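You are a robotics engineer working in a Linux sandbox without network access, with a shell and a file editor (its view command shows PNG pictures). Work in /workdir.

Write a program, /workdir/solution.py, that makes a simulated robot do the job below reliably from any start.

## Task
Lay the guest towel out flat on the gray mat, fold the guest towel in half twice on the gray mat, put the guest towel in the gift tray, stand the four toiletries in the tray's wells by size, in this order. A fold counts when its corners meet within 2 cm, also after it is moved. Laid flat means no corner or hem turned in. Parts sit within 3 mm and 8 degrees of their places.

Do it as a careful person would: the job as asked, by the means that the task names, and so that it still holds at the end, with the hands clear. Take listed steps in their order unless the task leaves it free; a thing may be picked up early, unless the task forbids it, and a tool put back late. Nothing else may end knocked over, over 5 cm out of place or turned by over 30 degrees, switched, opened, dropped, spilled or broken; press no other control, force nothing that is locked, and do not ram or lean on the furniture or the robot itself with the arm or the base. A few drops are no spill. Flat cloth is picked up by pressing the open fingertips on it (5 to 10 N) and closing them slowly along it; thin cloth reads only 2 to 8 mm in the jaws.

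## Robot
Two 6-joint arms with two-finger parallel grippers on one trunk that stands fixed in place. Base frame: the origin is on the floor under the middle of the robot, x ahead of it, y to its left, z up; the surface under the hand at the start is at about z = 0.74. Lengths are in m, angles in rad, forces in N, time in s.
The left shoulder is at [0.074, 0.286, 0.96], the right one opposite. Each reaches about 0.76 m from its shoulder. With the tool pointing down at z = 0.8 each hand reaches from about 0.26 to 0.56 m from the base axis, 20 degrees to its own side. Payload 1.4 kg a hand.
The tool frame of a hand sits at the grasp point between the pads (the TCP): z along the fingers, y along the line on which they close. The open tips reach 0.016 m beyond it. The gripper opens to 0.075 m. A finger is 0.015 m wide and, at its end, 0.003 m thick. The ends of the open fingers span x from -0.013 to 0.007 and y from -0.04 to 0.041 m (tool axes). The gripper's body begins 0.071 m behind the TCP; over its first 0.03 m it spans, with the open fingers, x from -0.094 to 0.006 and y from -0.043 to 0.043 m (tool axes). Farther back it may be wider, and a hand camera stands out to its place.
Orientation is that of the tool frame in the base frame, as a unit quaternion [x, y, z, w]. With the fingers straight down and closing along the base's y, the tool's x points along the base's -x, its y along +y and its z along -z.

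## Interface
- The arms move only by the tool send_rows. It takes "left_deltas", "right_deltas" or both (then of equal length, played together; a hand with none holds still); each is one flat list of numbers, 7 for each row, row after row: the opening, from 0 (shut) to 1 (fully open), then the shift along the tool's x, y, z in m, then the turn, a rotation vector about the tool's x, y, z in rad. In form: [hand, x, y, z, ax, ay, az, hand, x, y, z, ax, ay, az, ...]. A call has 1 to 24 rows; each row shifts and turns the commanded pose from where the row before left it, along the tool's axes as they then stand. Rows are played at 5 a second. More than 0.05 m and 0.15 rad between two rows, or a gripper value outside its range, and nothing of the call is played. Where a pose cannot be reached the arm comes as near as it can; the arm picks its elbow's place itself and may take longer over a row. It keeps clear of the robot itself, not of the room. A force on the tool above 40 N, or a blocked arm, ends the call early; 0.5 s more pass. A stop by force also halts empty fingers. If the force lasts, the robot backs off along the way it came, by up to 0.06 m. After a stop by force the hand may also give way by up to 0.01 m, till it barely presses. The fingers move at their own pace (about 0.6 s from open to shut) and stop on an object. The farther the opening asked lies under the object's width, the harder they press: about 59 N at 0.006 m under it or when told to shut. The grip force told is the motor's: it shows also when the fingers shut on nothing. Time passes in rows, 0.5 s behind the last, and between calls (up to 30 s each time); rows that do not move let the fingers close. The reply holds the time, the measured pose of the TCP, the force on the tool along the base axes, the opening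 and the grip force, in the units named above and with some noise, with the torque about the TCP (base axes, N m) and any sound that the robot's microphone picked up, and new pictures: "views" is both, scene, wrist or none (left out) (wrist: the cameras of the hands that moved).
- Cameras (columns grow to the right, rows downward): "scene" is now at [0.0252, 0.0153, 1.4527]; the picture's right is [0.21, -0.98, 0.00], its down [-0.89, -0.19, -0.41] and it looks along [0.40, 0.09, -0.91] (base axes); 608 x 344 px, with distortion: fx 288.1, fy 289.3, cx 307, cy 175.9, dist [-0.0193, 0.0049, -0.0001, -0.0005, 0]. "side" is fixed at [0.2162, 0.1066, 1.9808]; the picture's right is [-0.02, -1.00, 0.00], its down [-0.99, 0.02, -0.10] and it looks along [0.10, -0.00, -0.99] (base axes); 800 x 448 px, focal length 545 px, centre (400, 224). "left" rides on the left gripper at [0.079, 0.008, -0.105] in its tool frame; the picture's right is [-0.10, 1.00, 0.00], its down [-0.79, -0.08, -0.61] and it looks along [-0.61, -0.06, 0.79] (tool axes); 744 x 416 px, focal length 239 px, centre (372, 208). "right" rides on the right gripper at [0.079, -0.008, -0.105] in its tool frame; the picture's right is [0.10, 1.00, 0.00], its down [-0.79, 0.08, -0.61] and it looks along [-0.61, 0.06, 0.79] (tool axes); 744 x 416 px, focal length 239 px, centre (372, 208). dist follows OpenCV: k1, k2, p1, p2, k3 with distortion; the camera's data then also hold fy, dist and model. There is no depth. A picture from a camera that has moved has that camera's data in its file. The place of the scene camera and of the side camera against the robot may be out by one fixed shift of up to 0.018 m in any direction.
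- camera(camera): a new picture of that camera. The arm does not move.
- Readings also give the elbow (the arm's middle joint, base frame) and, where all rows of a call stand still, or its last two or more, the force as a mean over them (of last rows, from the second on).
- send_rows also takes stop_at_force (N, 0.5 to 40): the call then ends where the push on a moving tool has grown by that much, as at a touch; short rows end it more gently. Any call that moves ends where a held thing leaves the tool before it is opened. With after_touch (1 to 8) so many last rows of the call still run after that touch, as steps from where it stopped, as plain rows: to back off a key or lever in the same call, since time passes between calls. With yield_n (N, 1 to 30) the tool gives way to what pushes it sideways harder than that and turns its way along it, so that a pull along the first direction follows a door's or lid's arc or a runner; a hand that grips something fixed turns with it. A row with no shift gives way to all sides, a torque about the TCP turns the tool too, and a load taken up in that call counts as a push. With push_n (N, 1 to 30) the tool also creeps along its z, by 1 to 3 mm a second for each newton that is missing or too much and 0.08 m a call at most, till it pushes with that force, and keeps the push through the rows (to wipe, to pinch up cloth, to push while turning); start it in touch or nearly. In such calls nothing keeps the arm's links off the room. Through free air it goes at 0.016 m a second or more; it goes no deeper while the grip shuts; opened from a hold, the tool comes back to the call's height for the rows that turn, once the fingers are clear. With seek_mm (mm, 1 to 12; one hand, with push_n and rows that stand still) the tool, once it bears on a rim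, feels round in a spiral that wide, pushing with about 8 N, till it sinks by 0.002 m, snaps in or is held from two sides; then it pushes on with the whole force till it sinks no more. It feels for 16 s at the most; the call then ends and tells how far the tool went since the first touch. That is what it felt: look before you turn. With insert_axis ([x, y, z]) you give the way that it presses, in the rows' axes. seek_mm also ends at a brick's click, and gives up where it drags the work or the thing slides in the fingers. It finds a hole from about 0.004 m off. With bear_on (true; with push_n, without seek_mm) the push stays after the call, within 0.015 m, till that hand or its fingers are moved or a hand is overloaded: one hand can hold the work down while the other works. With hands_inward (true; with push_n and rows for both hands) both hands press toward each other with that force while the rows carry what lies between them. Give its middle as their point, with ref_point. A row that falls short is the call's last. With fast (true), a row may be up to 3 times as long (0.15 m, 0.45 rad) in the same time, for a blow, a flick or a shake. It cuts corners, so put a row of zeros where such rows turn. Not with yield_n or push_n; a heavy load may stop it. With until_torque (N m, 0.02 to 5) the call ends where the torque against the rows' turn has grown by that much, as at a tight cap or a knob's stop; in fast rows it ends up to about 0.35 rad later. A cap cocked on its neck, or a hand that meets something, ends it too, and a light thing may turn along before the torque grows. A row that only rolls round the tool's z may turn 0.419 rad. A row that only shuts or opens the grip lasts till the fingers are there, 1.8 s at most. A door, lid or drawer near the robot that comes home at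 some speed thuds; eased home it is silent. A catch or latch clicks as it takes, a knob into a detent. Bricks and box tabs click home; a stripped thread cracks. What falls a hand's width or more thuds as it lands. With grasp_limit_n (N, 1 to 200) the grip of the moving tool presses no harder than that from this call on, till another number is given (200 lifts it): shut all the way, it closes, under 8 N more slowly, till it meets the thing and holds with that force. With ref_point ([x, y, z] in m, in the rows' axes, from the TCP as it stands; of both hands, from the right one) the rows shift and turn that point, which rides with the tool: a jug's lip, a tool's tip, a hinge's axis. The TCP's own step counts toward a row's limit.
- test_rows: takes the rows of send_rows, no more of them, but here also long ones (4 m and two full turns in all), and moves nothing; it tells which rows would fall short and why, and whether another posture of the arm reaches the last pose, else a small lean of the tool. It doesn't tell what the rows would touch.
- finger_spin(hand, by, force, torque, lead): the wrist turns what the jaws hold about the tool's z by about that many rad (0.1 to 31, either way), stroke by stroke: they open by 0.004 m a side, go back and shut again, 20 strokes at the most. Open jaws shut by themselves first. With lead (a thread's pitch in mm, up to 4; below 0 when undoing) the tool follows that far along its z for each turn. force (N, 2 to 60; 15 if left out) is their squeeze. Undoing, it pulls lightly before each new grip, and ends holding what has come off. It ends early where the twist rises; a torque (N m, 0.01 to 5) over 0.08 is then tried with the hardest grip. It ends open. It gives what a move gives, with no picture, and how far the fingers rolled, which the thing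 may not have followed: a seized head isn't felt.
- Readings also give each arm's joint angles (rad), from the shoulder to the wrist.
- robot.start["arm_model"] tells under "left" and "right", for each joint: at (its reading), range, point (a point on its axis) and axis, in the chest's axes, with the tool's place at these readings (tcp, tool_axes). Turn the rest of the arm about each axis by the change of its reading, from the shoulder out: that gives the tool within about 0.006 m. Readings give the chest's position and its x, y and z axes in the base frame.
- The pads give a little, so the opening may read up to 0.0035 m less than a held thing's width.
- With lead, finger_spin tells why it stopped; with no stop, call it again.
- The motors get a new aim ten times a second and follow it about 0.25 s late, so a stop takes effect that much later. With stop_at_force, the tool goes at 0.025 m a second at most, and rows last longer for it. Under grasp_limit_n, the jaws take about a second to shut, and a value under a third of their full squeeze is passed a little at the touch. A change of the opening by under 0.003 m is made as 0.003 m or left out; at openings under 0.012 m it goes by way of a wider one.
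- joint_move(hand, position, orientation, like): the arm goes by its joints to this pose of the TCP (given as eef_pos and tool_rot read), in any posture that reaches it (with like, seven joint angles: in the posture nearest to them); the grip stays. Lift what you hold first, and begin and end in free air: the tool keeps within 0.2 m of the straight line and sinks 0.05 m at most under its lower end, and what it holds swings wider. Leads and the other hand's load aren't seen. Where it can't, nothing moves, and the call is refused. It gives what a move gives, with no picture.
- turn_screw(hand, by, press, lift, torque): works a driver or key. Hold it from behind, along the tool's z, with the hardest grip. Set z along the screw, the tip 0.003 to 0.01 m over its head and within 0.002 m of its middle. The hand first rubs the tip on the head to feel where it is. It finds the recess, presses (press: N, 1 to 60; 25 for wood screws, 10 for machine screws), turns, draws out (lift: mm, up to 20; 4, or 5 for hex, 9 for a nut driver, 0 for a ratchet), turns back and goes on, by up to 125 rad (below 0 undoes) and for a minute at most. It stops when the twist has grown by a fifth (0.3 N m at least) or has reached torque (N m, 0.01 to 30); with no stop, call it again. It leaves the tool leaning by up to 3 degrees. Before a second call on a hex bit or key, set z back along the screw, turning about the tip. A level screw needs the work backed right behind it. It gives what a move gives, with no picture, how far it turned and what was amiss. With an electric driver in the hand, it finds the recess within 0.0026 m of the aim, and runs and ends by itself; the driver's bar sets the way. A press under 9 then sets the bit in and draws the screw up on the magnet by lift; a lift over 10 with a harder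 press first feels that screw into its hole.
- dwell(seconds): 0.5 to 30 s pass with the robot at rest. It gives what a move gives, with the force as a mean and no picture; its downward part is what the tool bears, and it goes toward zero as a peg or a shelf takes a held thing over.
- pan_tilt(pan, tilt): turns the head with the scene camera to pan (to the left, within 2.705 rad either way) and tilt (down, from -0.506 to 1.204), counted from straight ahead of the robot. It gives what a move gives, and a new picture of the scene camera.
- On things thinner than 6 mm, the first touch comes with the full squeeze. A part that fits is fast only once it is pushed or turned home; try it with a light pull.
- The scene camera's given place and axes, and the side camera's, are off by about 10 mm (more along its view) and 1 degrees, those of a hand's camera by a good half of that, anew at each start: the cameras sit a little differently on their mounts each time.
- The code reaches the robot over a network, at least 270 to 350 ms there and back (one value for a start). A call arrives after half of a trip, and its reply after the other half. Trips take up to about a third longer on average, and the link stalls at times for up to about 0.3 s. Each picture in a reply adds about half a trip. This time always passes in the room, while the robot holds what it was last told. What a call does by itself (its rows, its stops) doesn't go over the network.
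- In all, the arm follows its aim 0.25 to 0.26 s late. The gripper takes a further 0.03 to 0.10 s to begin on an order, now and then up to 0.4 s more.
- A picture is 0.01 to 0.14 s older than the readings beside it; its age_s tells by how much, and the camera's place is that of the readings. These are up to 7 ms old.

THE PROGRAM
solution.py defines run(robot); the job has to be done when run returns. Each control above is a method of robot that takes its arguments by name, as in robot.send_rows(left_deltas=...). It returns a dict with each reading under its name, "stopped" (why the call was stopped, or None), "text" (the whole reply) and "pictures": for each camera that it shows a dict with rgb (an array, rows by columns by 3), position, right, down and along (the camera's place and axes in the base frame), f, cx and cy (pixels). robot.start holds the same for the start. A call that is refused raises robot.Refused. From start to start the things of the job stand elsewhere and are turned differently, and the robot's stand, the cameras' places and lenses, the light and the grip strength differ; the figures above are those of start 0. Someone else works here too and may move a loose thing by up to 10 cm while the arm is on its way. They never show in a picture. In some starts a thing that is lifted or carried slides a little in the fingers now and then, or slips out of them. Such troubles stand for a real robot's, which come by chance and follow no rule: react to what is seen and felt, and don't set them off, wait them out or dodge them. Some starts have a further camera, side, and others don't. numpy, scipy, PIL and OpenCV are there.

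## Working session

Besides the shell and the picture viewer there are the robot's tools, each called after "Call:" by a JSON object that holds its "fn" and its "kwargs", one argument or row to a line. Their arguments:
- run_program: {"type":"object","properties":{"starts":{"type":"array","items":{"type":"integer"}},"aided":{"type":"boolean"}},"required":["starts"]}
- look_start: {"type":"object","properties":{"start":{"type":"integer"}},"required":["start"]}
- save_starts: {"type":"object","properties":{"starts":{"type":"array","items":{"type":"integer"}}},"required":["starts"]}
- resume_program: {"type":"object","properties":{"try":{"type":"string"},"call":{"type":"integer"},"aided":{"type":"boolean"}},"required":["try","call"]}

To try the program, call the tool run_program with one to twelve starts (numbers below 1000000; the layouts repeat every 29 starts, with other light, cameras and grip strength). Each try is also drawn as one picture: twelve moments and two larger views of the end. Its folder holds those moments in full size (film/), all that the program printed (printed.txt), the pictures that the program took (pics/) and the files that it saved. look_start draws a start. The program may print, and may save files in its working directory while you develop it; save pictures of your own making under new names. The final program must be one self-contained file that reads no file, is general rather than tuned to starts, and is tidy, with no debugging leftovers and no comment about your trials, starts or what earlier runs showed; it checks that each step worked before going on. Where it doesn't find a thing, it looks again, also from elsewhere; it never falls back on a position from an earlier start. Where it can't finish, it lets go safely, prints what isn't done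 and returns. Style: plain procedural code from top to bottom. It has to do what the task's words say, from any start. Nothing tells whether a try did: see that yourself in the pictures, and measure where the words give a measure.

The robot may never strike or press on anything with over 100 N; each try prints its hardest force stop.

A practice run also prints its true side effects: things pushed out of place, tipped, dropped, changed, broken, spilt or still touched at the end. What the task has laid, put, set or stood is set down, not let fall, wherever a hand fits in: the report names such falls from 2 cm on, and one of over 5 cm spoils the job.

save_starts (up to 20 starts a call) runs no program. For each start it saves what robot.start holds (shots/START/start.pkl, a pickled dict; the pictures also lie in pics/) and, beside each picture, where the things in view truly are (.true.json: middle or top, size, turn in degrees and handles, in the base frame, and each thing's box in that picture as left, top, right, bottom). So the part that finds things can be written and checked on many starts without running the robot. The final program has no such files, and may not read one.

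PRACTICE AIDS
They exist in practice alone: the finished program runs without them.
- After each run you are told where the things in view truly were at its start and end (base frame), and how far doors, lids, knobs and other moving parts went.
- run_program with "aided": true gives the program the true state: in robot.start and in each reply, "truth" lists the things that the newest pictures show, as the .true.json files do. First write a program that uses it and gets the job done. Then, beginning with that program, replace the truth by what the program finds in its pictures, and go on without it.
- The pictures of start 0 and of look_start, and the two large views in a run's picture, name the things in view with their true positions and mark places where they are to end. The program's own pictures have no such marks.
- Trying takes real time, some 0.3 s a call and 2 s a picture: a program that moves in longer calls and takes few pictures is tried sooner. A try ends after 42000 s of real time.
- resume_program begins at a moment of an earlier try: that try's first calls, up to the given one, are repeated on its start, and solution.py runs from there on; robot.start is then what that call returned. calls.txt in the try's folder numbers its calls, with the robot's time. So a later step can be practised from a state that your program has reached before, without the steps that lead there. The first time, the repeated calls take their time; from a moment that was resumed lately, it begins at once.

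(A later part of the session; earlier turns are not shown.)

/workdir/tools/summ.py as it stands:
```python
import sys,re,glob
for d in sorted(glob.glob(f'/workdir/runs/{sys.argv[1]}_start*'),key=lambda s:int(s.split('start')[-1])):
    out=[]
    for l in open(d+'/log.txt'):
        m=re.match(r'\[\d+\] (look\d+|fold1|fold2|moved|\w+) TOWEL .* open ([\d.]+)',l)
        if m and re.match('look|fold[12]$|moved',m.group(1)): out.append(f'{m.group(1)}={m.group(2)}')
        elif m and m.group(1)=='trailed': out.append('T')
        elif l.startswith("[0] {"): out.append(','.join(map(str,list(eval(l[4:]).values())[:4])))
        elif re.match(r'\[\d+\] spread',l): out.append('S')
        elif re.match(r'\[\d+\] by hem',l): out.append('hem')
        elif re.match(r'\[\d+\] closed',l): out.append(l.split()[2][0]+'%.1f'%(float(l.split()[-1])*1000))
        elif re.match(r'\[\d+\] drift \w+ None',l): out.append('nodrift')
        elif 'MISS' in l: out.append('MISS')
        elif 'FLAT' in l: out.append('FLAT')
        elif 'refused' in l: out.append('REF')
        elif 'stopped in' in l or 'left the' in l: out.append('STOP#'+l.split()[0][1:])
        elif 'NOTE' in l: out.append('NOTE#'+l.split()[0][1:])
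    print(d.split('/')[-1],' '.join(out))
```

```bash
cd /workdir; python3 tools/summ.py 017; cat tools/plan.py; cat runs/017_start106/log.txt | cut -c1-220 | head -150
```

```text
# montage of scene pictures in plan view at logged tags; usage: plan.py out cols TAGREGEX run [run...]   (run may be NNN for all starts)
import sys,re; sys.path.insert(0,'/workdir/tools')
from env import *
load_src('a_base','b_move','c_see','d_survey',g=globals())
ims=[];labs=[];runs=[]
for a in sys.argv[4:]: runs+=[a] if '_' in a else sorted((os.path.basename(d) for d in glob.glob(f'/workdir/runs/{a}_start*')),key=lambda s:int(s.split('start')[-1]))
for run in runs:
    tr=trace(run); n=0; state.update({k:v for k,v in tr[-1]['st'].items()}); m=state['mat']
    for l in open(f'/workdir/runs/{run}/log.txt'):
        if l.startswith('  #'): n=int(l.split()[0][1:])
        t=re.match(r"\[\d+\] ([\w ]+?) TOWEL",l)
        if not t or not re.fullmatch(sys.argv[3],t.group(1)): continue
        r=full_reply(run,tr[n])
        if 'scene' not in r['pictures']: continue
        v=picture('scene',r); lo=[-0.27,-0.45 if t.group(1) in('moved','laid4') else -0.2]
        g=plan_grid(0.002,m[:2]+lo,m[:2]+lo+[0.46,0.62])[::-1,::-1]
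        px=project(v,at(g,0.745)).astype(np.float32); im=cv2.remap(v['rgb'],px[...,0],px[...,1],cv2.INTER_CUBIC)
        T=things(r).get('guest towel')
        if T:
            for c,nm in zip(T['own_corners'],'ABCD'):
                q=on_level(v,project(v,c),0.745)[:2]; q=((g[0,0]-q)/0.002)[::-1].astype(int)
                cv2.circle(im,tuple(map(int,q)),2,(255,0,0),-1); cv2.putText(im,nm,(int(q[0])+3,int(q[1])-3),0,0.4,(255,255,0))
        ims.append(im); labs.append(f"{run[9:]} {t.group(1)} #{n} {T and T['lies_open']}")
montage(ims,sys.argv[1],int(sys.argv[2]),labels=labs)
[0] {'far': 0.12, 'height': 0.17, 'over': 0.0, 'glide': 0.012, 'from2': 0.065, 'from3': 0.06, 'depth2': 0.035, 'depth3': 0.045, 'high2': 0.06, 'cant': 0.8, 'short2': 0.0}
  #1 t=1.4 real=4 pan_tilt {'pan': 0.3, 'tilt': 1.1}   ['001_scene.png']
  #2 t=3.2 real=8 send_rows {'left_deltas': 4, 'right_deltas': 4, 'fast': True, 'views': 'wrist'} l [0.3943, 0.3035, 0.9815] F[1.9, 0.8, 0.1] w0.0751 g0.0 r [0.3574, -0.3297, 0.9799] F[5.2, -0.5, 3.6] w0.0751 g0.0   ['00
  #3 t=5.7 real=14 send_rows {'left_deltas': 6, 'right_deltas': 6, 'fast': True, 'views': 'wrist'} l [0.3304, 0.0985, 0.94] F[-6.2, 5.3, -2.3] w0.0751 g0.1 r [0.3308, -0.278, 0.9386] F[-3.4, -0.7, -1.4] w0.0751 g0.1   ['
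  #4 t=8.1 real=19 send_rows {'left_deltas': 6, 'right_deltas': 6, 'fast': True, 'views': 'wrist'} l [0.2487, 0.5023, 0.9198] F[-4.9, -3.9, -1.1] w0.0751 g0.1 r [0.2584, 0.0396, 0.9315] F[-5.1, -7.3, -2.5] w0.0751 g0.0  
  #5 t=11.3 real=27 send_rows {'left_deltas': 9, 'right_deltas': 9, 'fast': True, 'views': 'wrist'} l [0.3788, 0.4567, 0.9385] F[1.8, 2.5, -0.4] w0.0751 g0.0 r [0.3778, 0.0968, 0.9368] F[3.8, 5.9, -0.2] w0.0751 g0.1   ['
  #6 t=14.1 real=33 send_rows {'left_deltas': 8, 'right_deltas': 8, 'fast': True} l [0.0933, 0.5512, 0.9787] F[-1.5, -5.0, -4.1] w0.0751 g0.0 r [0.2634, -0.4874, 0.9812] F[-3.2, 1.0, -2.4] w0.0751 g0.0   []
  #7 t=None real=35 camera {'camera': 'scene'}   ['009_scene.png']
[14] survey True [0.4679 0.2387 0.0012] [ 0.4925 -0.0416  4.7327] {'name': 'gift tray', 'centre': [0.494, -0.041, 0.762], 'size': [0.254, 0.24, 0.024], 'yaw': -89.0, 'tilt': 0, 'foot_top_z': [0.75, 0.774]}
[14] place [(0.24, 0.308), (0.22, 0.318), (0.26, 0.328), (0.37, 0.338), (0.47, 0.348), (0.51, 0.358), (0.62, 0.368), (0.71, 0.378)]
[14] place [0.2818 0.3185 0.0012]
  #8 t=None real=52 camera {'camera': 'scene'}   ['010_scene.png']
[14] look0 TOWEL [[0.453, 0.538, 0.743], [0.425, 0.382, 0.743], [0.394, 0.329, 0.743], [0.507, 0.526, 0.787]] open 0.31 top 0.799 edges [0.158 0.061 0.231 0.071] diag [0.217 0.171]
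[14] uneven [11.6192 12.143   1.645   3.5827  0.    ]
  #9 t=21.7 real=60 send_rows {'left_deltas': 11, 'fast': True, 'views': 'wrist'} l [0.415, 0.3421, 0.8211] F[-0.4, 0.6, 3.1] w0.0751 g0.1   ['011_left.png']
[22] drift left [ 0.0005 -0.001 ] [0.8419 0.     0.    ] [0.4266 0.3243]
  #10 t=23.4 real=64 send_rows {'left_deltas': 3} l [0.414, 0.342, 0.7693] F[0.2, 0.9, 2.5] w0.0386 g0.1   []
  #11 t=24.5 real=69 send_rows {'left_deltas': 1} l [0.4191, 0.3414, 0.7672] F[-5.3, -1.7, 2.5] w0.0386 g0.0   []
  #12 t=25.6 real=74 send_rows {'left_deltas': 1} l [0.4179, 0.3403, 0.7666] F[4.6, 1.9, -1.4] w0.0386 g0.1   []
  #13 t=28.2 real=87 send_rows {'push_n': 6.5, 'left_deltas': 9, 'views': 'wrist'} l [0.4194, 0.3389, 0.7597] F[0.5, 1.5, 10.9] w0.0386 g0.1   ['016_left.png']
[28] down left [ 0.002  -0.0014  0.0002] [ 0.8438 -0.0948  0.0004] [0.5, 1.5, 10.9]
  #14 t=31.5 real=106 send_rows {'left_deltas': 7} l [0.4224, 0.3328, 0.762] F[-0.7, 0.5, 4.3] w0.0142 g6.8 stopped in row 7 (left hand): the held thing left the tool; the commanded pose is now the   []
  #15 t=33.2 real=115 send_rows {'left_deltas': 4, 'views': 'wrist'} l [0.4247, 0.3296, 0.7629] F[-1.2, 0.1, 5.4] w0.0032 g52.6   ['019_left.png']
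[33] closed left [-0.0013 -0.0036  0.0007] 0.0032 [-1.2, 0.1, 5.4]
[33] anchor [0.382  0.1356 0.2012] 0.0 [0.2012 0.     0.    ]
  #16 t=37.0 real=138 send_rows {'left_deltas': 13, 'views': 'scene'} l [0.5967, 0.2951, 0.9283] F[-10.1, -1.9, -1.8] w0.0032 g53.3   ['020_scene.png']
[37] swung far TOWEL [[0.474, 0.545, 0.743], [0.398, 0.394, 0.743], [0.588, 0.281, 0.912], [0.563, 0.409, 0.788]] open 0.46 top 0.927 edges [0.169 0.278 0.18  0.169] diag [0.334 0.172]
  #17 t=39.3 real=151 send_rows {'left_deltas': 6, 'views': 'scene'} l [0.5563, 0.1379, 0.9289] F[13.2, -2.7, 1.0] w0.0032 g53.2   ['021_scene.png']
[39] swung right TOWEL [[0.636, 0.44, 0.743], [0.413, 0.321, 0.743], [0.544, 0.128, 0.913], [0.592, 0.266, 0.786]] open 0.56 top 0.924 edges [0.253 0.289 0.194 0.185] diag [0.367 0.192]
  #18 t=42.0 real=165 send_rows {'left_deltas': 8} l [0.3906, 0.1676, 0.7752] F[6.0, -2.5, -3.6] w0.0032 g53.5   []
  #19 t=43.5 real=173 send_rows {'left_deltas': 3} l [0.3914, 0.1694, 0.77] F[6.1, -1.3, -1.9] w0.0029 g52.7   []
  #20 t=44.6 real=177 send_rows {'left_deltas': 1} l [0.401, 0.1592, 0.7736] F[-0.5, 1.0, -1.5] w0.0029 g53.2   []
  #21 t=45.7 real=183 send_rows {'left_deltas': 1} l [0.3998, 0.1594, 0.7736] F[6.9, -1.1, -3.5] w0.0029 g52.9   []
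  #22 t=46.7 real=189 send_rows {'left_deltas': 1, 'views': 'wrist'} l [0.4, 0.1593, 0.7736] F[6.2, -2.3, -3.2] w0.0029 g52.8   ['027_left.png']
[47] over TOWEL [[0.65, 0.424, 0.743], [0.408, 0.343, 0.743], [0.388, 0.161, 0.763], [0.585, 0.264, 0.774]] open 0.59 top 0.781 edges [0.255 0.184 0.223 0.175] diag [0.372 0.196]
[47] set left [ 0.0015 -0.0023 -0.0001] [0.3964 0.1651] [0.2012 0.     0.    ]
  #23 t=48.4 real=199 send_rows {'left_deltas': 3, 'views': 'wrist'} l [0.4, 0.1563, 0.7645] F[-6.1, 2.8, 5.3] w0.0032 g53.4   ['028_left.png']
[48] pinned TOWEL [[0.65, 0.424, 0.743], [0.408, 0.343, 0.743], [0.389, 0.158, 0.755], [0.585, 0.264, 0.774]] open 0.59 top 0.781 edges [0.255 0.186 0.224 0.175] diag [0.373 0.196]
  #24 t=51.3 real=213 send_rows {'left_deltas': 9, 'views': 'wrist'} l [0.4069, 0.14, 0.7651] F[-6.9, 3.0, 2.5] w0.038 g0.1   ['029_left.png']
[51] opened TOWEL [[0.65, 0.424, 0.743], [0.408, 0.343, 0.743], [0.386, 0.129, 0.758], [0.584, 0.264, 0.774]] open 0.6 top 0.78 edges [0.255 0.216 0.24  0.176] diag [0.396 0.195]
[51] pin left [ 0.0057 -0.0065  0.0018]
  #25 t=53.2 real=221 send_rows {'left_deltas': 4, 'views': 'wrist'} l [0.4096, 0.1395, 0.8297] F[1.3, 0.2, -4.2] w0.038 g0.1   ['031_left.png']
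  #26 t=56.4 real=227 send_rows {'left_deltas': 11, 'fast': True} l [0.0959, 0.5675, 0.9788] F[-0.5, -6.2, -2.5] w0.0745 g0.1   []
  #27 t=None real=228 camera {'camera': 'scene'}   ['034_scene.png']
[56] look1 TOWEL [[0.65, 0.424, 0.743], [0.408, 0.343, 0.743], [0.381, 0.131, 0.755], [0.584, 0.264, 0.774]] open 0.6 top 0.78 edges [0.255 0.214 0.243 0.176] diag [0.398 0.195]
[56] uneven [10.4103  8.3186  0.6478  4.7022  0.    ]
[56] pair C- 0.27 0.292 0.013 1.14 2.03 1.0 0.98
[56] pair CA 0.385 0.542 0.165 1.14 1.77 0.73 0.66
[56] pair -A 0.238 0.25 0.011 2.03 1.77 1.0 1.0
[56] pair -B 0.29 0.52 0.194 2.03 1.84 0.57 0.47
[56] pair AB 0.247 0.27 0.02 1.77 1.84 0.97 0.98
[56] hem inf
  #28 t=60.3 real=234 send_rows {'left_deltas': 11, 'fast': True, 'views': 'wrist'} l [0.4004, 0.146, 0.8214] F[0.8, 1.3, 2.9] w0.0745 g0.0   ['035_left.png']
[60] drift left [-0.0045 -0.004 ] [0.8652 0.     0.    ] [0.4167 0.1331]
  #29 t=62.0 real=237 send_rows {'left_deltas': 3} l [0.395, 0.1432, 0.7706] F[0.0, 1.0, 3.4] w0.038 g0.1   []
  #30 t=63.0 real=241 send_rows {'left_deltas': 1} l [0.4009, 0.1405, 0.7691] F[-4.7, 3.3, 1.8] w0.038 g0.1   []
  #31 t=65.7 real=252 send_rows {'push_n': 6.5, 'left_deltas': 9, 'views': 'wrist'} l [0.4018, 0.14, 0.7614] F[3.6, 0.7, 7.4] w0.0383 g0.1   ['039_left.png']
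[66] down left [ 0.0017 -0.0019  0.0007] [ 0.8636 -0.0937 -0.0015] [3.6, 0.7, 7.4]
  #32 t=68.2 real=263 send_rows {'left_deltas': 7} l [0.4048, 0.1369, 0.762] F[0.0, 3.0, 16.6] w0.0133 g2.0   []
  #33 t=69.9 real=273 send_rows {'left_deltas': 4, 'views': 'wrist'} l [0.411, 0.131, 0.7633] F[0.9, 0.3, 6.5] w0.0049 g12.6   ['042_left.png']
[70] closed left [ 0.0022 -0.004  -0.0004] 0.0049 [0.9, 0.3, 6.5]
[70] anchor [0.382  0.1356 0.2012] 0.0 [0.2012 0.     0.    ]
  #34 t=74.4 real=294 send_rows {'left_deltas': 17, 'views': 'scene'} l [0.6352, 0.1035, 1.0807] F[-12.1, 0.9, -4.9] w0.0041 g9.1   ['043_scene.png']
[74] swung far TOWEL [[0.71, 0.236, 0.743], [0.545, 0.098, 0.751], [0.62, 0.082, 1.069], [0.657, 0.167, 0.885]] open 0.26 top 1.075 edges [0.215 0.327 0.206 0.167] diag [0.372 0.188]
  #35 t=76.2 real=301 send_rows {'left_deltas': 3, 'views': 'scene'} l [0.6, 0.1524, 1.0828] F[9.3, 0.5, 0.9] w0.0041 g8.7   ['044_scene.png']
[76] swung right TOWEL [[0.725, 0.225, 0.743], [0.564, 0.092, 0.756], [0.584, 0.137, 1.069], [0.611, 0.196, 0.889]] open 0.19 top 1.076 edges [0.209 0.317 0.191 0.187] diag [0.366 0.175]
  #36 t=79.9 real=316 send_rows {'left_deltas': 13} l [0.3943, 0.1667, 0.7748] F[7.1, -2.2, -3.1] w0.0038 g7.3   []
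  #37 t=81.4 real=323 send_rows {'left_deltas': 3} l [0.3965, 0.1661, 0.7694] F[6.2, -1.3, -2.7] w0.0038 g8.2   []
  #38 t=82.5 real=328 send_rows {'left_deltas': 1} l [0.4012, 0.1594, 0.7726] F[6.7, -1.6, -3.0] w0.0038 g7.5   []
  #39 t=83.6 real=333 send_rows {'left_deltas': 1} l [0.3988, 0.1604, 0.7738] F[6.5, -1.7, -3.6] w0.0038 g8.0   []
  #40 t=84.7 real=339 send_rows {'left_deltas': 1, 'views': 'wrist'} l [0.3989, 0.1603, 0.7739] F[7.1, -2.5, -2.6] w0.0038 g7.9   ['050_left.png']
[85] over TOWEL [[0.727, 0.219, 0.745], [0.57, 0.092, 0.755], [0.377, 0.16, 0.775], [0.575, 0.223, 0.763]] open 0.36 top 0.801 edges [0.202 0.206 0.208 0.153] diag [0.356 0.131]
[85] set left [ 0.0003 -0.0013  0.0002] [0.3964 0.1651] [0.2012 0.     0.    ]
  #41 t=86.4 real=349 send_rows {'left_deltas': 3, 'views': 'wrist'} l [0.3986, 0.1585, 0.7633] F[-5.2, 2.0, 4.6] w0.0038 g8.4   ['051_left.png']
[86] pinned TOWEL [[0.727, 0.219, 0.745], [0.57, 0.092, 0.755], [0.378, 0.16, 0.766], [0.574, 0.223, 0.763]] open 0.36 top 0.801 edges [0.202 0.204 0.206 0.154] diag [0.355 0.131]
  #42 t=89.3 real=364 send_rows {'left_deltas': 9, 'views': 'wrist'} l [0.4026, 0.1444, 0.7643] F[-6.2, 3.3, 3.8] w0.038 g0.1   ['052_left.png']
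[89] opened TOWEL [[0.727, 0.219, 0.745], [0.57, 0.092, 0.755], [0.374, 0.147, 0.757], [0.575, 0.223, 0.763]] open 0.38 top 0.801 edges [0.202 0.204 0.215 0.153] diag [0.36  0.131]
[89] pin left [ 0.0014 -0.0021  0.0009]
  #43 t=91.1 real=374 send_rows {'left_deltas': 4, 'views': 'wrist'} l [0.4088, 0.1426, 0.8295] F[0.5, 0.3, -3.0] w0.038 g0.1   ['054_left.png']
  #44 t=94.5 real=379 send_rows {'left_deltas': 11, 'fast': True} l [0.1006, 0.5646, 0.9749] F[-1.0, -5.0, -2.7] w0.0745 g0.2   []
  #45 t=None real=381 camera {'camera': 'scene'}   ['057_scene.png']
[94] look2 TOWEL [[0.727, 0.219, 0.745], [0.57, 0.092, 0.755], [0.361, 0.158, 0.744], [0.575, 0.223, 0.763]] open 0.4 top 0.799 edges [0.202 0.219 0.224 0.153] diag [0.371 0.131]
[94] uneven [23.7486  6.0472  0.9017  2.2954  0.    ]
[94] pair CA 0.361 0.506 0.121 1.45 1.7 0.84 0.09
[94] pair AC 0.361 0.412 0.041 1.7 1.45 1.0 0.85
[94] pair -C 0.241 0.266 0.029 2.09 1.45 0.99 0.91
[94] hem inf
  #46 t=98.4 real=386 send_rows {'left_deltas': 11, 'fast': True, 'views': 'wrist'} l [0.3869, 0.1627, 0.8188] F[0.1, 0.1, 3.3] w0.0745 g0.1   ['058_left.png']
[98] drift left [ 0.0005 -0.002 ] [0.7266 0.     0.    ] [0.3941 0.1466]
  #47 t=100.1 real=389 send_rows {'left_deltas': 3} l [0.3843, 0.1601, 0.7687] F[-1.2, 0.5, 4.2] w0.038 g0.0   []
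  #48 t=102.8 real=402 send_rows {'push_n': 6.5, 'left_deltas': 9, 'views': 'wrist'} l [0.3866, 0.1593, 0.7609] F[2.1, 0.6, 7.8] w0.038 g0.0   ['061_left.png']
[103] down left [0.0021 0.0003 0.0003] [ 0.7191 -0.0897  0.001 ] [2.1, 0.6, 7.8]
  #49 t=105.4 real=415 send_rows {'left_deltas': 7} l [0.39, 0.1532, 0.7623] F[2.2, 3.5, 13.6] w0.0133 g1.5   []
  #50 t=107.1 real=427 send_rows {'left_deltas': 4, 'views': 'wrist'} l [0.3942, 0.1484, 0.7634] F[0.6, 0.3, 7.5] w0.0049 g12.2   ['064_left.png']
[107] closed left [ 0.0022 -0.0028 -0.0002] 0.0049 [0.6, 0.3, 7.5]
[107] anchor [0.382  0.1356 0.2012] 0.0 [0.2012 0.     0.    ]
  #51 t=111.8 real=454 send_rows {'left_deltas': 18, 'views': 'scene'} l [0.6637, 0.1242, 1.077] F[-12.7, 0.5, -4.0] w0.0049 g11.4   ['065_scene.png']
[112] swung far TOWEL [[0.732, 0.218, 0.743], [0.657, 0.129, 0.764], [0.664, 0.097, 1.055], [0.707, 0.036, 0.846]] open 0.15 top 1.065 edges [0.118 0.293 0.222 0.211] diag [0.341 0.134]
  #52 t=113.6 real=463 send_rows {'left_deltas': 3, 'views': 'scene'} l [0.6246, 0.152, 1.0857] F[-5.7, -0.2, -3.9] w0.0049 g12.3   ['066_scene.png']
[114] swung right TOWEL [[0.761, 0.163, 0.743], [0.618, 0.188, 0.773], [0.624, 0.127, 1.062], [0.602, 0.112, 0.845]] open 0.15 top 1.074 edges [0.148 0.295 0.219 0.196] diag [0.349 0.106]
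  #53 t=117.2 real=481 send_rows {'left_deltas': 13} l [0.3934, 0.1666, 0.7769] F[7.0, -3.2, -2.4] w0.0049 g11.1   []
  #54 t=118.8 real=488 send_rows {'left_deltas': 3} l [0.3954, 0.1664, 0.7694] F[6.5, -2.0, -2.4] w0.0049 g11.6   []
  #55 t=119.8 real=493 send_rows {'left_deltas': 1} l [0.4005, 0.1588, 0.7728] F[3.3, -0.2, -2.7] w0.0049 g11.5   []
  #56 t=121.0 real=499 send_rows {'left_deltas': 1} l [0.3998, 0.1608, 0.773] F[6.4, -2.4, -1.9] w0.0049 g11.6   []
  #57 t=122.1 real=505 send_rows {'left_deltas': 1, 'views': 'wrist'} l [0.3999, 0.1608, 0.773] F[5.9, -2.5, -2.9] w0.0049 g11.4   ['072_left.png']
[122] over TOWEL [[0.756, 0.152, 0.743], [0.612, 0.24, 0.743], [0.383, 0.16, 0.755], [0.51, 0.16, 0.743]] open 0.42 top 0.789 edges [0.169 0.243 0.128 0.246] diag [0.373 0.13 ]
[122] set left [ 0.0013 -0.0008 -0.0006] [0.3964 0.1651] [0.2012 0.     0.    ]
  #58 t=123.7 real=515 send_rows {'left_deltas': 3, 'views': 'wrist'} l [0.3978, 0.1597, 0.764] F[-7.1, 2.5, 6.1] w0.0049 g11.5   ['073_left.png']
[124] pinned TOWEL [[0.756, 0.152, 0.743], [0.612, 0.24, 0.743], [0.382, 0.161, 0.748], [0.51, 0.16, 0.743]] open 0.42 top 0.789 edges [0.169 0.243 0.128 0.246] diag [0.374 0.13 ]
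  #59 t=126.6 real=533 send_rows {'left_deltas': 9, 'views': 'wrist'} l [0.4045, 0.1422, 0.764] F[-3.7, 1.9, 1.0] w0.038 g0.0   ['074_left.png']
[127] opened TOWEL [[0.756, 0.152, 0.743], [0.612, 0.24, 0.743], [0.377, 0.156, 0.746], [0.51, 0.16, 0.743]] open 0.42 top 0.789 edges [0.169 0.25  0.133 0.246] diag [0.379 0.13 ]
[127] pin left [ 0.0033 -0.0043  0.0006]
  #60 t=128.5 real=544 send_rows {'left_deltas': 4, 'views': 'wrist'} l [0.4087, 0.1408, 0.8302] F[0.0, -0.5, -3.3] w0.038 g0.1   ['076_left.png']
  #61 t=131.8 real=550 send_rows {'left_deltas': 11, 'fast': True} l [0.097, 0.5646, 0.9744] F[-0.1, -0.7, 0.6] w0.0751 g0.1   []
  #62 t=None real=552 camera {'camera': 'scene'}   ['078_scene.png']
[132] look3 TOWEL [[0.756, 0.152, 0.743], [0.612, 0.24, 0.743], [0.364, 0.166, 0.743], [0.51, 0.16, 0.743]] open 0.45 top 0.789 edges [0.169 0.259 0.146 0.246] diag [0.392 0.13 ]
[132] uneven [22.6841  4.8364  1.8123  2.4657  0.    ]
[132] pair AC 0.38 0.5 0.081 1.95 1.67 0.7 0.75
[132] pair -C 0.363 0.436 0.051 1.99 1.67 0.95 0.83
[132] pair BC 0.253 0.304 0.029 1.85 1.67 0.67 0.92
[132] pair C- 0.351 0.404 0.038 1.67 2.28 0.88 0.9
[132] pair CA 0.38 0.486 0.088 1.67 1.95 0.76 0.54
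[132] hem 1.004
  #63 t=135.6 real=560 send_rows {'right_deltas': 11, 'fast': True, 'views': 'wrist'} r [0.3683, 0.1718, 0.8318] F[-6.3, -10.4, -0.2] w0.0751 g0.0   ['079_right.png']
[136] drift right [-0.004 -0.001] [0.6747 0.45   0.    ] [0.3958 0.1589]
  #64 t=137.2 real=563 send_rows {'right_deltas': 3} r [0.3651, 0.1713, 0.7797] F[-0.7, -0.7, 3.1] w0.0377 g0.1   []
  #65 t=138.3 real=566 send_rows {'right_deltas': 1} r [0.3816, 0.1859, 0.7788] F[-7.4, -11.7, 1.1] w0.0377 g0.1   []
  #66 t=139.4 real=572 send_rows {'right_deltas': 1} r [0.373, 0.1729, 0.7692] F[3.0, 6.1, -2.0] w0.0377 g0.0   []
  #67 t=142.1 real=589 send_rows {'push_n': 6.5, 'insert_axis': [0.42257295118662286, 0.09059999615504147, 0.9017891891246731], 'right_deltas': 9, 'views': 'wrist'} r [0.3735, 0.1755, 0.7659] F[1.9, 3.4, 9.6] w0.0377 g0.
[142] down right [-0.0032 -0.004  -0.002 ] [ 0.683  -0.1019  0.4353] [1.9, 3.4, 9.6]
  #68 t=144.6 real=605 send_rows {'right_deltas': 7} r [0.3779, 0.1758, 0.7654] F[-5.6, -9.9, 5.3] w0.0133 g0.1   []
  #69 t=146.3 real=617 send_rows {'right_deltas': 4, 'views': 'wrist'} r [0.3812, 0.1729, 0.766] F[-6.5, -10.9, 4.5] w0.0049 g13.3   ['086_right.png']
[146] closed right [-0.0025  0.0038 -0.0011] 0.0049 [-6.5, -10.9, 4.5]
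  #70 t=149.6 real=643 send_rows {'left_deltas': 11, 'fast': True, 'views': 'wrist'} l [0.6031, 0.2101, 0.8175] F[-8.9, 0.8, 1.1] w0.0751 g0.0   ['087_left.png']
[150] drift left [0.005  0.0035] [1.1071 0.25   0.    ] [0.6222 0.2052]
  #71 t=151.3 real=655 send_rows {'left_deltas': 3} l [0.6171, 0.2117, 0.7688] F[-16.5, 2.3, 1.8] w0.0386 g0.0   []
  #72 t=152.4 real=665 send_rows {'left_deltas': 1} l [0.6106, 0.2157, 0.7626] F[13.0, -2.8, 1.3] w0.0383 g0.1   []
  #73 t=153.5 real=674 send_rows {'left_deltas': 1} l [0.6106, 0.2177, 0.7648] F[-3.8, 1.3, -1.8] w0.0386 g0.0   []
  #74 t=156.1 real=699 send_rows {'push_n': 6.5, 'insert_axis': [0.24935344784282976, 0.07846791203366893, 0.9652282863809843], 'left_deltas': 9, 'views': 'wrist'} l [0.6084, 0.217, 0.7597] F[-12.8, 1.7, 10.4] w0.0386 g0
[156] down left [-0.0036  0.0004  0.0023] [ 1.1077 -0.0805  0.2472] [-12.8, 1.7, 10.4]
  #75 t=159.2 real=726 send_rows {'left_deltas': 7} l [0.609, 0.2154, 0.7627] F[-2.0, 1.1, 2.9] w0.013 g1.0 stopped in row 7 (left hand): the held thing left the tool; the commanded pose is now the   []
  #76 t=160.8 real=744 send_rows {'left_deltas': 4, 'views': 'wrist'} l [0.6174, 0.2115, 0.7641] F[7.6, -1.0, 4.0] w0.0032 g52.8   ['095_left.png']
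[161] closed left [-0.0043  0.      0.0035] 0.0032 [7.6, -1.0, 4.0]
  #77 t=165.3 real=779 send_rows {'right_deltas': 17, 'left_deltas': 17} l [0.3911, 0.4841, 1.0447] F[1.8, -1.6, -2.7] w0.0029 g53.2 r [0.3717, 0.1569, 1.0508] F[2.6, 4.1, -1.9] w0.0049 g12.5   []
[165] apart 0.3168035031923178 [[1.8, -1.6, -2.7], [2.6, 4.1, -1.9]]
[165] spread 0.3168035031923178 0.05 [np.float64(0.216), np.float64(0.7689543120718443)] [array([1.572, 0.   , 0.   ]), array([1.572, 0.55 , 0.   ])]
  #78 t=167.9 real=798 send_rows {'left_deltas': 8, 'right_deltas': 8} l [0.5868, 0.4857, 1.0259] F[-2.8, -2.5, 0.7] w0.0026 g52.8 r [0.5826, 0.151, 1.0346] F[-11.4, -10.0, -2.8] w0.0049 g12.6   []
  #79 t=169.4 real=810 send_rows {'left_deltas': 3, 'right_deltas': 3, 'views': 'scene'} l [0.5905, 0.4868, 1.0281] F[-1.9, -1.1, 1.0] w0.0026 g52.8 r [0.5851, 0.1529, 1.0394] F[-11.6, -10.3, -2.6] w0.0049 g12.4   ['099_
[169] hung2 TOWEL [[0.602, 0.493, 0.77], [0.592, 0.486, 0.987], [0.592, 0.146, 1.018], [0.62, 0.134, 0.802]] open 0.15 top 1.026 edges [0.217 0.341 0.218 0.361] diag [0.427 0.399]
  #80 t=173.5 real=836 send_rows {'left_deltas': 15, 'right_deltas': 15} l [0.332, 0.4874, 0.7918] F[-0.7, -0.7, 2.4] w0.0026 g53.1 r [0.3323, 0.1673, 0.793] F[0.1, 0.5, 3.4] w0.0049 g12.4   []Traceback (most recent call last):
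  File "/workdir/tools/summ.py", line 11, in <module>
    elif re.match(r'\[\d+\] closed',l): out.append(l.split()[2][0]+'%.1f'%(float(l.split()[-1])*1000))
                                                                           ~~~~~^^^^^^^^^^^^^^^
ValueError: could not convert string to float: '7.8]'
```

```bash
cd /workdir; python3 tools/plan.py tmp/a.png 6 'look1' 017 && echo ok; python3 tools/plan.py tmp/b.png 6 'look2' 017; python3 tools/plan.py tmp/c.png 6 'look3|look4' 017; cat runs/017_start106/log.txt | cut -c1-200 | tail -n +151 | grep -v '^  #'
```

```text
ok
[178] over TOWEL [[0.545, 0.503, 0.743], [0.295, 0.492, 0.743], [0.306, 0.143, 0.763], [0.531, 0.126, 0.743]] open 0.98 top 0.772 edges [0.25  0.35  0.227 0.377] diag [0.433 0.435]
[178] set left [-0.0028 -0.0002  0.0002] [0.3076 0.4769] [1.572 0.    0.   ]
[178] set right [-0.0024 -0.0014 -0.001 ] [0.308  0.1601] [1.572 0.55  0.   ]
[180] pinned TOWEL [[0.545, 0.5, 0.743], [0.292, 0.492, 0.743], [0.305, 0.141, 0.755], [0.529, 0.125, 0.743]] open 0.97 top 0.764 edges [0.253 0.351 0.225 0.375] diag [0.432 0.437]
[183] opened TOWEL [[0.544, 0.501, 0.743], [0.295, 0.5, 0.745], [0.291, 0.135, 0.744], [0.529, 0.125, 0.743]] open 0.99 top 0.753 edges [0.249 0.365 0.238 0.376] diag [0.445 0.442]
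[183] pin left [-0.0005 -0.0032  0.0006]
[183] pin right [-0.0004  0.0004  0.0012]
[189] look4 TOWEL [[0.544, 0.501, 0.743], [0.291, 0.5, 0.744], [0.282, 0.135, 0.745], [0.529, 0.125, 0.743]] open 1.0 top 0.751 edges [0.253 0.365 0.247 0.376] diag [0.45  0.444]
[189] uneven [0.4509 0.1827 0.5028 0.4641 0.    ]
[189] FLAT
[193] drift right [-0.0035 -0.0005] [1.5337 0.2    0.    ] [0.3046 0.1535]
[199] down right [-0.0016 -0.0037 -0.0005] [ 1.537  -0.0907  0.1896] [-3.4, -6.8, 9.9]
[203] closed right [-0.0021 -0.0007 -0.0001] 0.0049 [-1.1, 0.1, 8.5]
[206] drift left [-0.007  -0.0075] [1.5337 0.     0.    ] [0.3169 0.4837]
[212] down left [0.0015 0.0007 0.0009] [ 1.5337 -0.0929 -0.001 ] [-2.2, 0.5, 11.1]
[217] closed left [-0.0032 -0.0024 -0.0001] 0.007 [-4.3, 3.9, 16.7]
[219] lifted TOWEL [[0.448, 0.499, 0.743], [0.299, 0.489, 0.901], [0.285, 0.144, 0.889], [0.431, 0.124, 0.743]] open 0.62 top 0.903 edges [0.217 0.345 0.207 0.375] diag [0.417 0.419]
[222] hover TOWEL [[0.439, 0.498, 0.743], [0.372, 0.484, 0.807], [0.355, 0.141, 0.802], [0.43, 0.123, 0.743]] open 0.55 top 0.811 edges [0.094 0.343 0.097 0.375] diag [0.371 0.371]
[222] far right [0.4253 0.1284] [0.4231 0.1216] [0.43  0.123]
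[222] landing 0.14
[222] far left [0.4355 0.4916] [0.4336 0.4969] [0.439 0.498]
[222] landing 0.0
[229] over TOWEL [[0.471, 0.498, 0.743], [0.415, 0.496, 0.769], [0.405, 0.145, 0.766], [0.44, 0.127, 0.743]] open 0.5 top 0.776 edges [0.062 0.351 0.046 0.372] diag [0.36  0.371]
[229] set right [ 0.0009  0.0011 -0.001 ] [0.3983 0.1546] [1.5337 0.35   0.    ]
[229] set left [ 0.0026 -0.0013  0.0009] [0.4073 0.4899] [1.5337 0.     0.    ]
[231] pinned TOWEL [[0.474, 0.496, 0.744], [0.419, 0.496, 0.761], [0.405, 0.145, 0.754], [0.44, 0.129, 0.743]] open 0.5 top 0.768 edges [0.058 0.351 0.04  0.369] diag [0.358 0.368]
[234] opened TOWEL [[0.479, 0.501, 0.744], [0.449, 0.496, 0.782], [0.433, 0.15, 0.785], [0.442, 0.127, 0.743]] open 0.52 top 0.785 edges [0.049 0.346 0.049 0.376] diag [0.356 0.371]
[234] pin right [ 0.001  -0.001  -0.0024]
[234] pin left [0.0085 0.0033 0.003 ]
[239] fold1 TOWEL [[0.478, 0.501, 0.743], [0.467, 0.504, 0.749], [0.452, 0.141, 0.753], [0.441, 0.127, 0.743]] open 0.52 top 0.762 edges [0.013 0.363 0.02  0.376] diag [0.361 0.378]
[239] uneven [1.4353 1.3851 1.3791 0.6573 0.    ] [[0.3467 0.5248]
 [0.3262 0.1348]
 [0.4479 0.1238]
 [0.4723 0.5082]]
[239] fold2 0.0
[243] drift left [-0. -0.] [-0.0635  0.      0.    ] [0.3853 0.1646]
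[248] down left [ 0.0003 -0.0002  0.001 ] [-0.054   0.1378 -0.0069] [-1.8, 1.0, 10.6]
[252] closed left [0.0001 0.0032 0.0014] 0.0055 [-3.9, 3.3, 8.2]
[257] arc TOWEL [[0.476, 0.494, 0.743], [0.465, 0.497, 0.749], [0.47, 0.325, 0.799], [0.428, 0.298, 0.784]] open 0.35 top 0.821 edges [0.013 0.179 0.052 0.206] diag [0.178 0.205]
[261] hover2 TOWEL [[0.476, 0.496, 0.743], [0.465, 0.499, 0.749], [0.489, 0.477, 0.795], [0.443, 0.441, 0.79]] open 0.26 top 0.812 edges [0.013 0.056 0.059 0.08 ] diag [0.057 0.074]
[267] over TOWEL [[0.488, 0.501, 0.743], [0.478, 0.506, 0.749], [0.487, 0.487, 0.784], [0.441, 0.455, 0.767]] open 0.26 top 0.797 edges [0.013 0.041 0.059 0.07 ] diag [0.043 0.066]
[267] set left [0.0056 0.0034 0.0001] [0.4056 0.4818] [-0.0635  0.      0.    ]
[268] pinned TOWEL [[0.49, 0.502, 0.743], [0.479, 0.507, 0.748], [0.491, 0.495, 0.775], [0.445, 0.459, 0.769]] open 0.26 top 0.793 edges [0.013 0.032 0.059 0.067] diag [0.033 0.062]
[271] opened TOWEL [[0.488, 0.498, 0.743], [0.477, 0.503, 0.748], [0.491, 0.503, 0.759], [0.452, 0.461, 0.773]] open 0.26 top 0.784 edges [0.013 0.018 0.059 0.06 ] diag [0.017 0.055]
[271] pin left [0.009 0.006 0.002]
[276] fold2 TOWEL [[0.488, 0.498, 0.743], [0.478, 0.503, 0.748], [0.493, 0.502, 0.757], [0.48, 0.505, 0.775]] open 0.26 top 0.784 edges [0.012 0.018 0.022 0.034] diag [0.015 0.027]
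[276] uneven [1.3887 0.8971 1.0245 0.9618 0.    ] [[0.3546 0.5246]
 [0.3223 0.3535]
 [0.4589 0.3162]
 [0.492  0.5153]]
```

View /workdir/tmp/a.png

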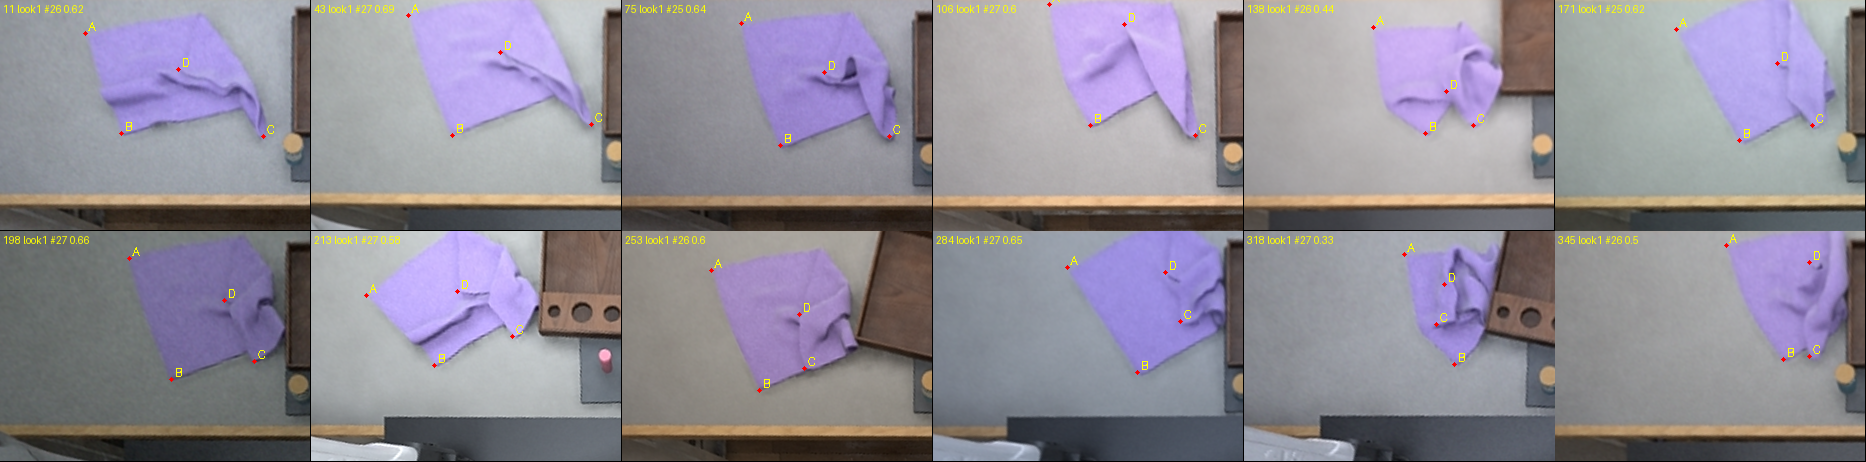

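View /workdir/tmp/b.png

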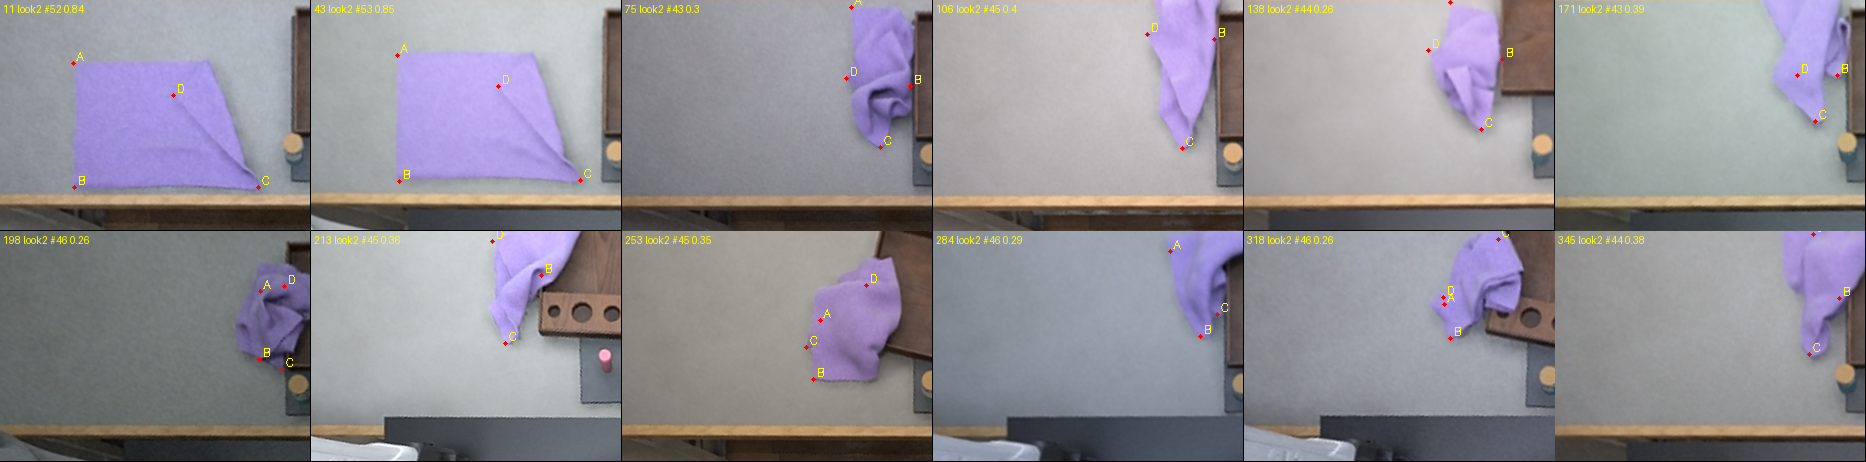

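View /workdir/tmp/c.png

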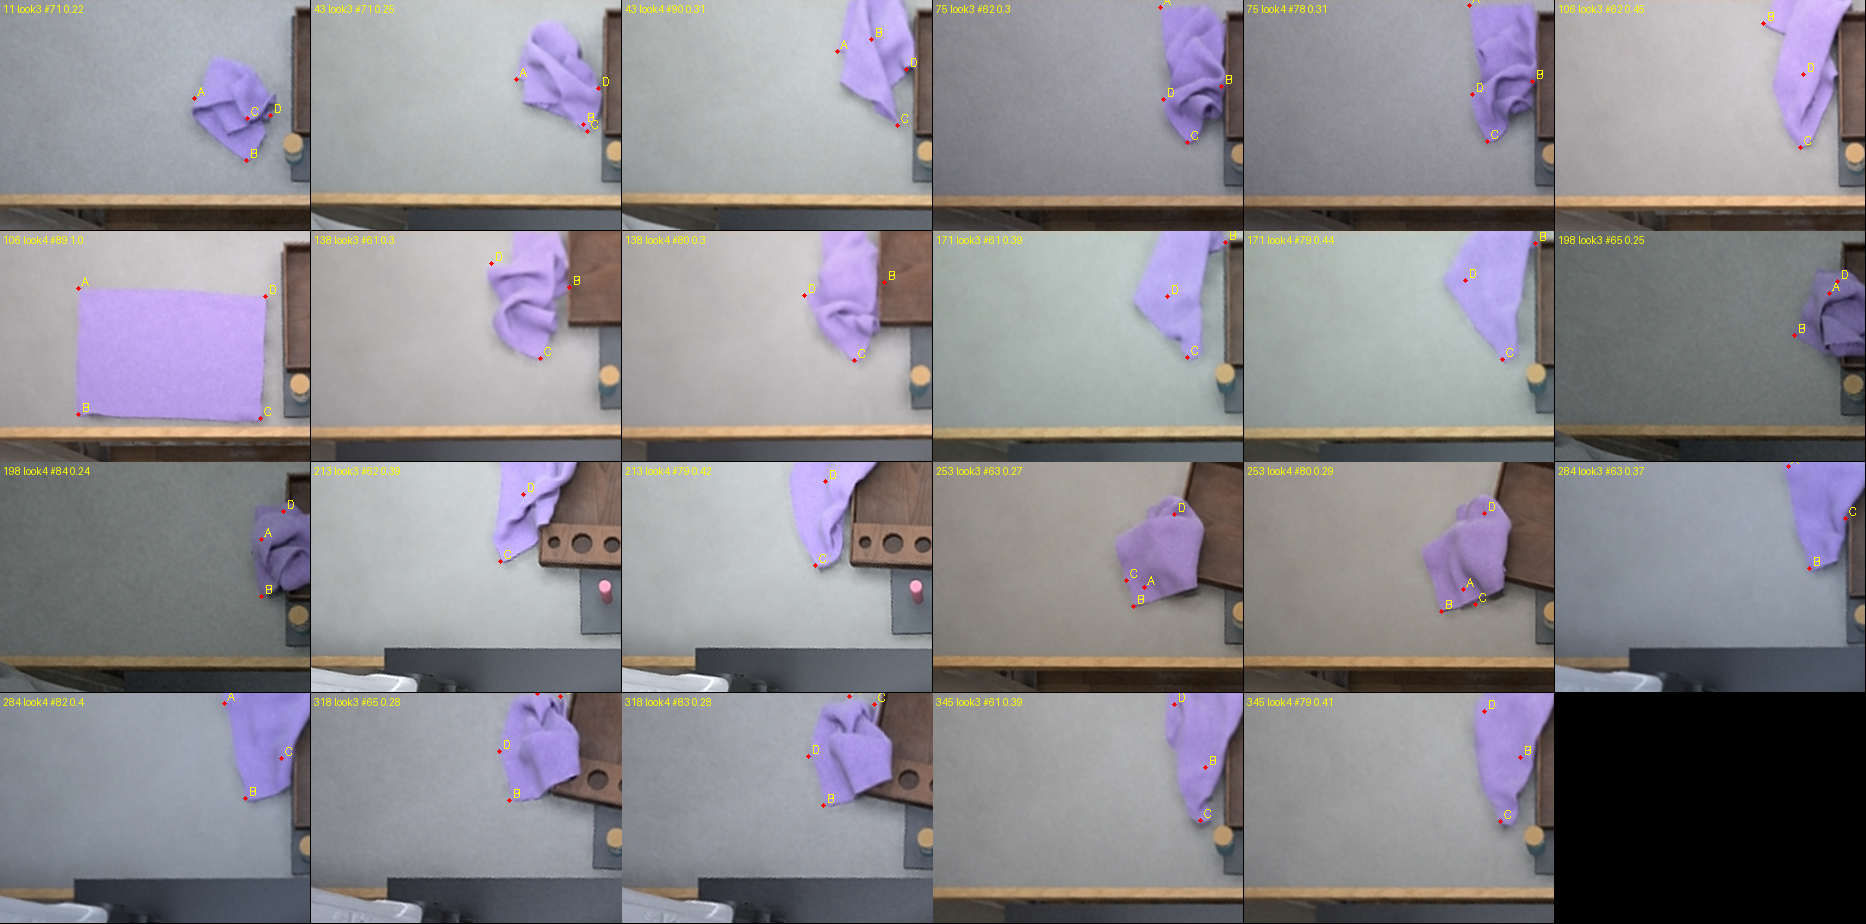

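```bash
cd /workdir; cat tools/wr.py; grep -n "hung2\|look2\|closed\|look1" runs/017_start11/log.txt | cut -c1-200; grep -n "scene.png\|right.png" runs/017_start11/log.txt | sed 's/send_rows.*\[\x27/[/' | cut -c1-100 | head -30; grep "png" runs/017_start106/log.txt | tail -n 32 | sed 's/send_rows.*   \[/[/' | cut -c1-100
```

```text
# wrist crops: wr.py out cols run:file,file ...
import sys; sys.path.insert(0,'/workdir/tools')
from env import *
import cv2
ims=[];labs=[]
for a in sys.argv[3:]:
    run,_,fs=a.partition(':')
    for f in fs.split(','):
        f=f[:-1].zfill(3)+'_'+{'l':'left','r':'right','s':'scene'}[f[-1]]
        im=np.array(Image.open(f'/workdir/runs/{run}/pics/{f}.png').convert('RGB'))
        im=im[::-1,::-1][110:350,222:522] if 'scene' not in f else im[60:300,150:450]
        ims.append(cv2.resize(np.ascontiguousarray(im),None,fx=1.3,fy=1.3,interpolation=cv2.INTER_CUBIC)); labs.append(run[4:]+' '+f)
montage(ims,sys.argv[1],int(sys.argv[2]),labels=labs)
23:[32] closed left [-0.0022 -0.0033 -0.001 ] 0.0039 [-1.3, 1.1, 7.8]
44:[54] look1 TOWEL [[0.591, 0.484, 0.743], [0.39, 0.413, 0.743], [0.379, 0.127, 0.752], [0.502, 0.289, 0.767]] open 0.62 top 0.791 edges [0.213 0.286 0.204 0.216] diag [0.415 0.169]
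61:[69] closed right [-0.0126  0.0092 -0.0039] 0.0035 [0.0, 9.5, 10.1]
70:[82] closed left [ 0.0051 -0.0013 -0.0021] 0.0055 [-2.6, 0.3, 6.9]
76:[90] hung2 TOWEL [[0.633, 0.494, 0.789], [0.599, 0.499, 1.013], [0.595, 0.133, 1.013], [0.625, 0.326, 0.909]] open 0.18 top 1.032 edges [0.227 0.366 0.221 0.207] diag [0.427 0.204]
94:[110] look2 TOWEL [[0.531, 0.508, 0.743], [0.282, 0.506, 0.743], [0.279, 0.137, 0.749], [0.462, 0.305, 0.752]] open 0.84 top 0.769 edges [0.249 0.369 0.248 0.215] diag [0.449 0.27 ]
105:[126] closed left [ 0.0005 -0.0078  0.0001] 0.0039 [0.7, 0.4, 1.1]
2:  #1 t=1.3 real=3 pan_tilt {'pan': 0.3, 'tilt': 1.1}   ['001_scene.png']
3:  #2 t=3.1 real=8 [002_left.png', '002_right.png']
4:  #3 t=5.7 real=14 [003_left.png', '003_right.png']
5:  #4 t=8.2 real=19 [004_left.png', '004_right.png']
6:  #5 t=11.2 real=26 [006_left.png', '006_right.png']
8:  #7 t=None real=34 camera {'camera': 'scene'}   ['009_scene.png']
12:  #8 t=None real=49 camera {'camera': 'scene'}   ['010_scene.png']
25:  #15 t=35.1 real=120 [019_scene.png']
27:  #16 t=37.4 real=132 [020_scene.png']
43:  #26 t=None real=204 camera {'camera': 'scene'}   ['033_scene.png']
52:  #27 t=58.0 real=210 [034_right.png']
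57:  #31 t=64.9 real=233 [039_right.png']
60:  #33 t=69.1 real=251 [042_right.png']
75:  #42 t=90.1 real=354 [054_scene.png']
81:  #47 t=99.4 real=400 [060_left.png', '060_right.png']
85:  #48 t=101.3 real=409 [061_left.png', '061_right.png']
87:  #49 t=104.4 real=427 [063_left.png', '063_right.png']
91:  #50 t=106.5 real=437 [064_left.png', '064_right.png']
93:  #52 t=None real=444 camera {'camera': 'scene'}   ['067_scene.png']
107:  #60 t=129.8 real=527 [077_scene.png']
109:  #61 t=132.1 real=544 [078_scene.png']
125:  #71 t=None real=709 camera {'camera': 'scene'}   ['090_scene.png']
  #74 t=156.1 real=699 ['092_left.png']
  #76 t=160.8 real=744 ['095_left.png']
  #79 t=169.4 real=810 ['099_scene.png']
  #84 t=178.4 real=872 ['104_left.png', '104_right.png']
  #85 t=180.3 real=886 ['106_left.png', '106_right.png']
  #86 t=183.3 real=907 ['107_left.png', '107_right.png']
  #87 t=185.4 real=917 ['108_left.png', '108_right.png']
  #89 t=None real=925 camera {'camera': 'scene'}   ['111_scene.png']
  #90 t=192.8 real=932 ['112_right.png']
  #94 t=199.3 real=957 ['116_right.png']
  #96 t=203.4 real=986 ['119_right.png']
  #97 t=205.9 real=1002 ['120_left.png']
  #101 t=212.5 real=1048 ['124_left.png']
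  #103 t=216.7 real=1075 ['127_left.png']
  #104 t=219.4 real=1093 ['128_scene.png']
  #105 t=222.1 real=1106 ['129_left.png', '129_right.png']
  #110 t=229.1 real=1149 ['134_left.png', '134_right.png']
  #111 t=230.9 real=1164 ['135_left.png', '135_right.png']
  #112 t=233.9 real=1185 ['136_left.png', '136_right.png']
  #113 t=236.0 real=1196 ['138_left.png', '138_right.png']
  #115 t=None real=1204 camera {'camera': 'scene'}   ['140_scene.png']
  #116 t=243.2 real=1209 ['141_left.png']
  #118 t=247.5 real=1224 ['143_left.png']
  #119 t=250.4 real=1241 ['144_left.png']
  #120 t=252.3 real=1253 ['145_left.png']
  #123 t=257.3 real=1290 ['149_left.png', '149_scene.png']
  #125 t=261.2 real=1314 ['151_left.png', '151_scene.png']
  #129 t=266.7 real=1347 ['155_left.png']
  #130 t=268.3 real=1357 ['156_left.png']
  #131 t=271.2 real=1375 ['157_left.png']
  #132 t=273.1 real=1387 ['158_left.png']
  #134 t=None real=1394 camera {'camera': 'scene'}   ['161_scene.png']
```

```bash
cd /workdir; python3 tools/wr.py tmp/a.png 4 017_start11:10s,19s,20s,33s,34r,42r,54s,67s && python3 tools/wr.py tmp/b.png 4 017_start106:129r,134r,136r,138r,129l,134l,136l,138l,140s,141l,149s,151s,155l,157l,158l,161s && echo ok
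```

```text
ok
```

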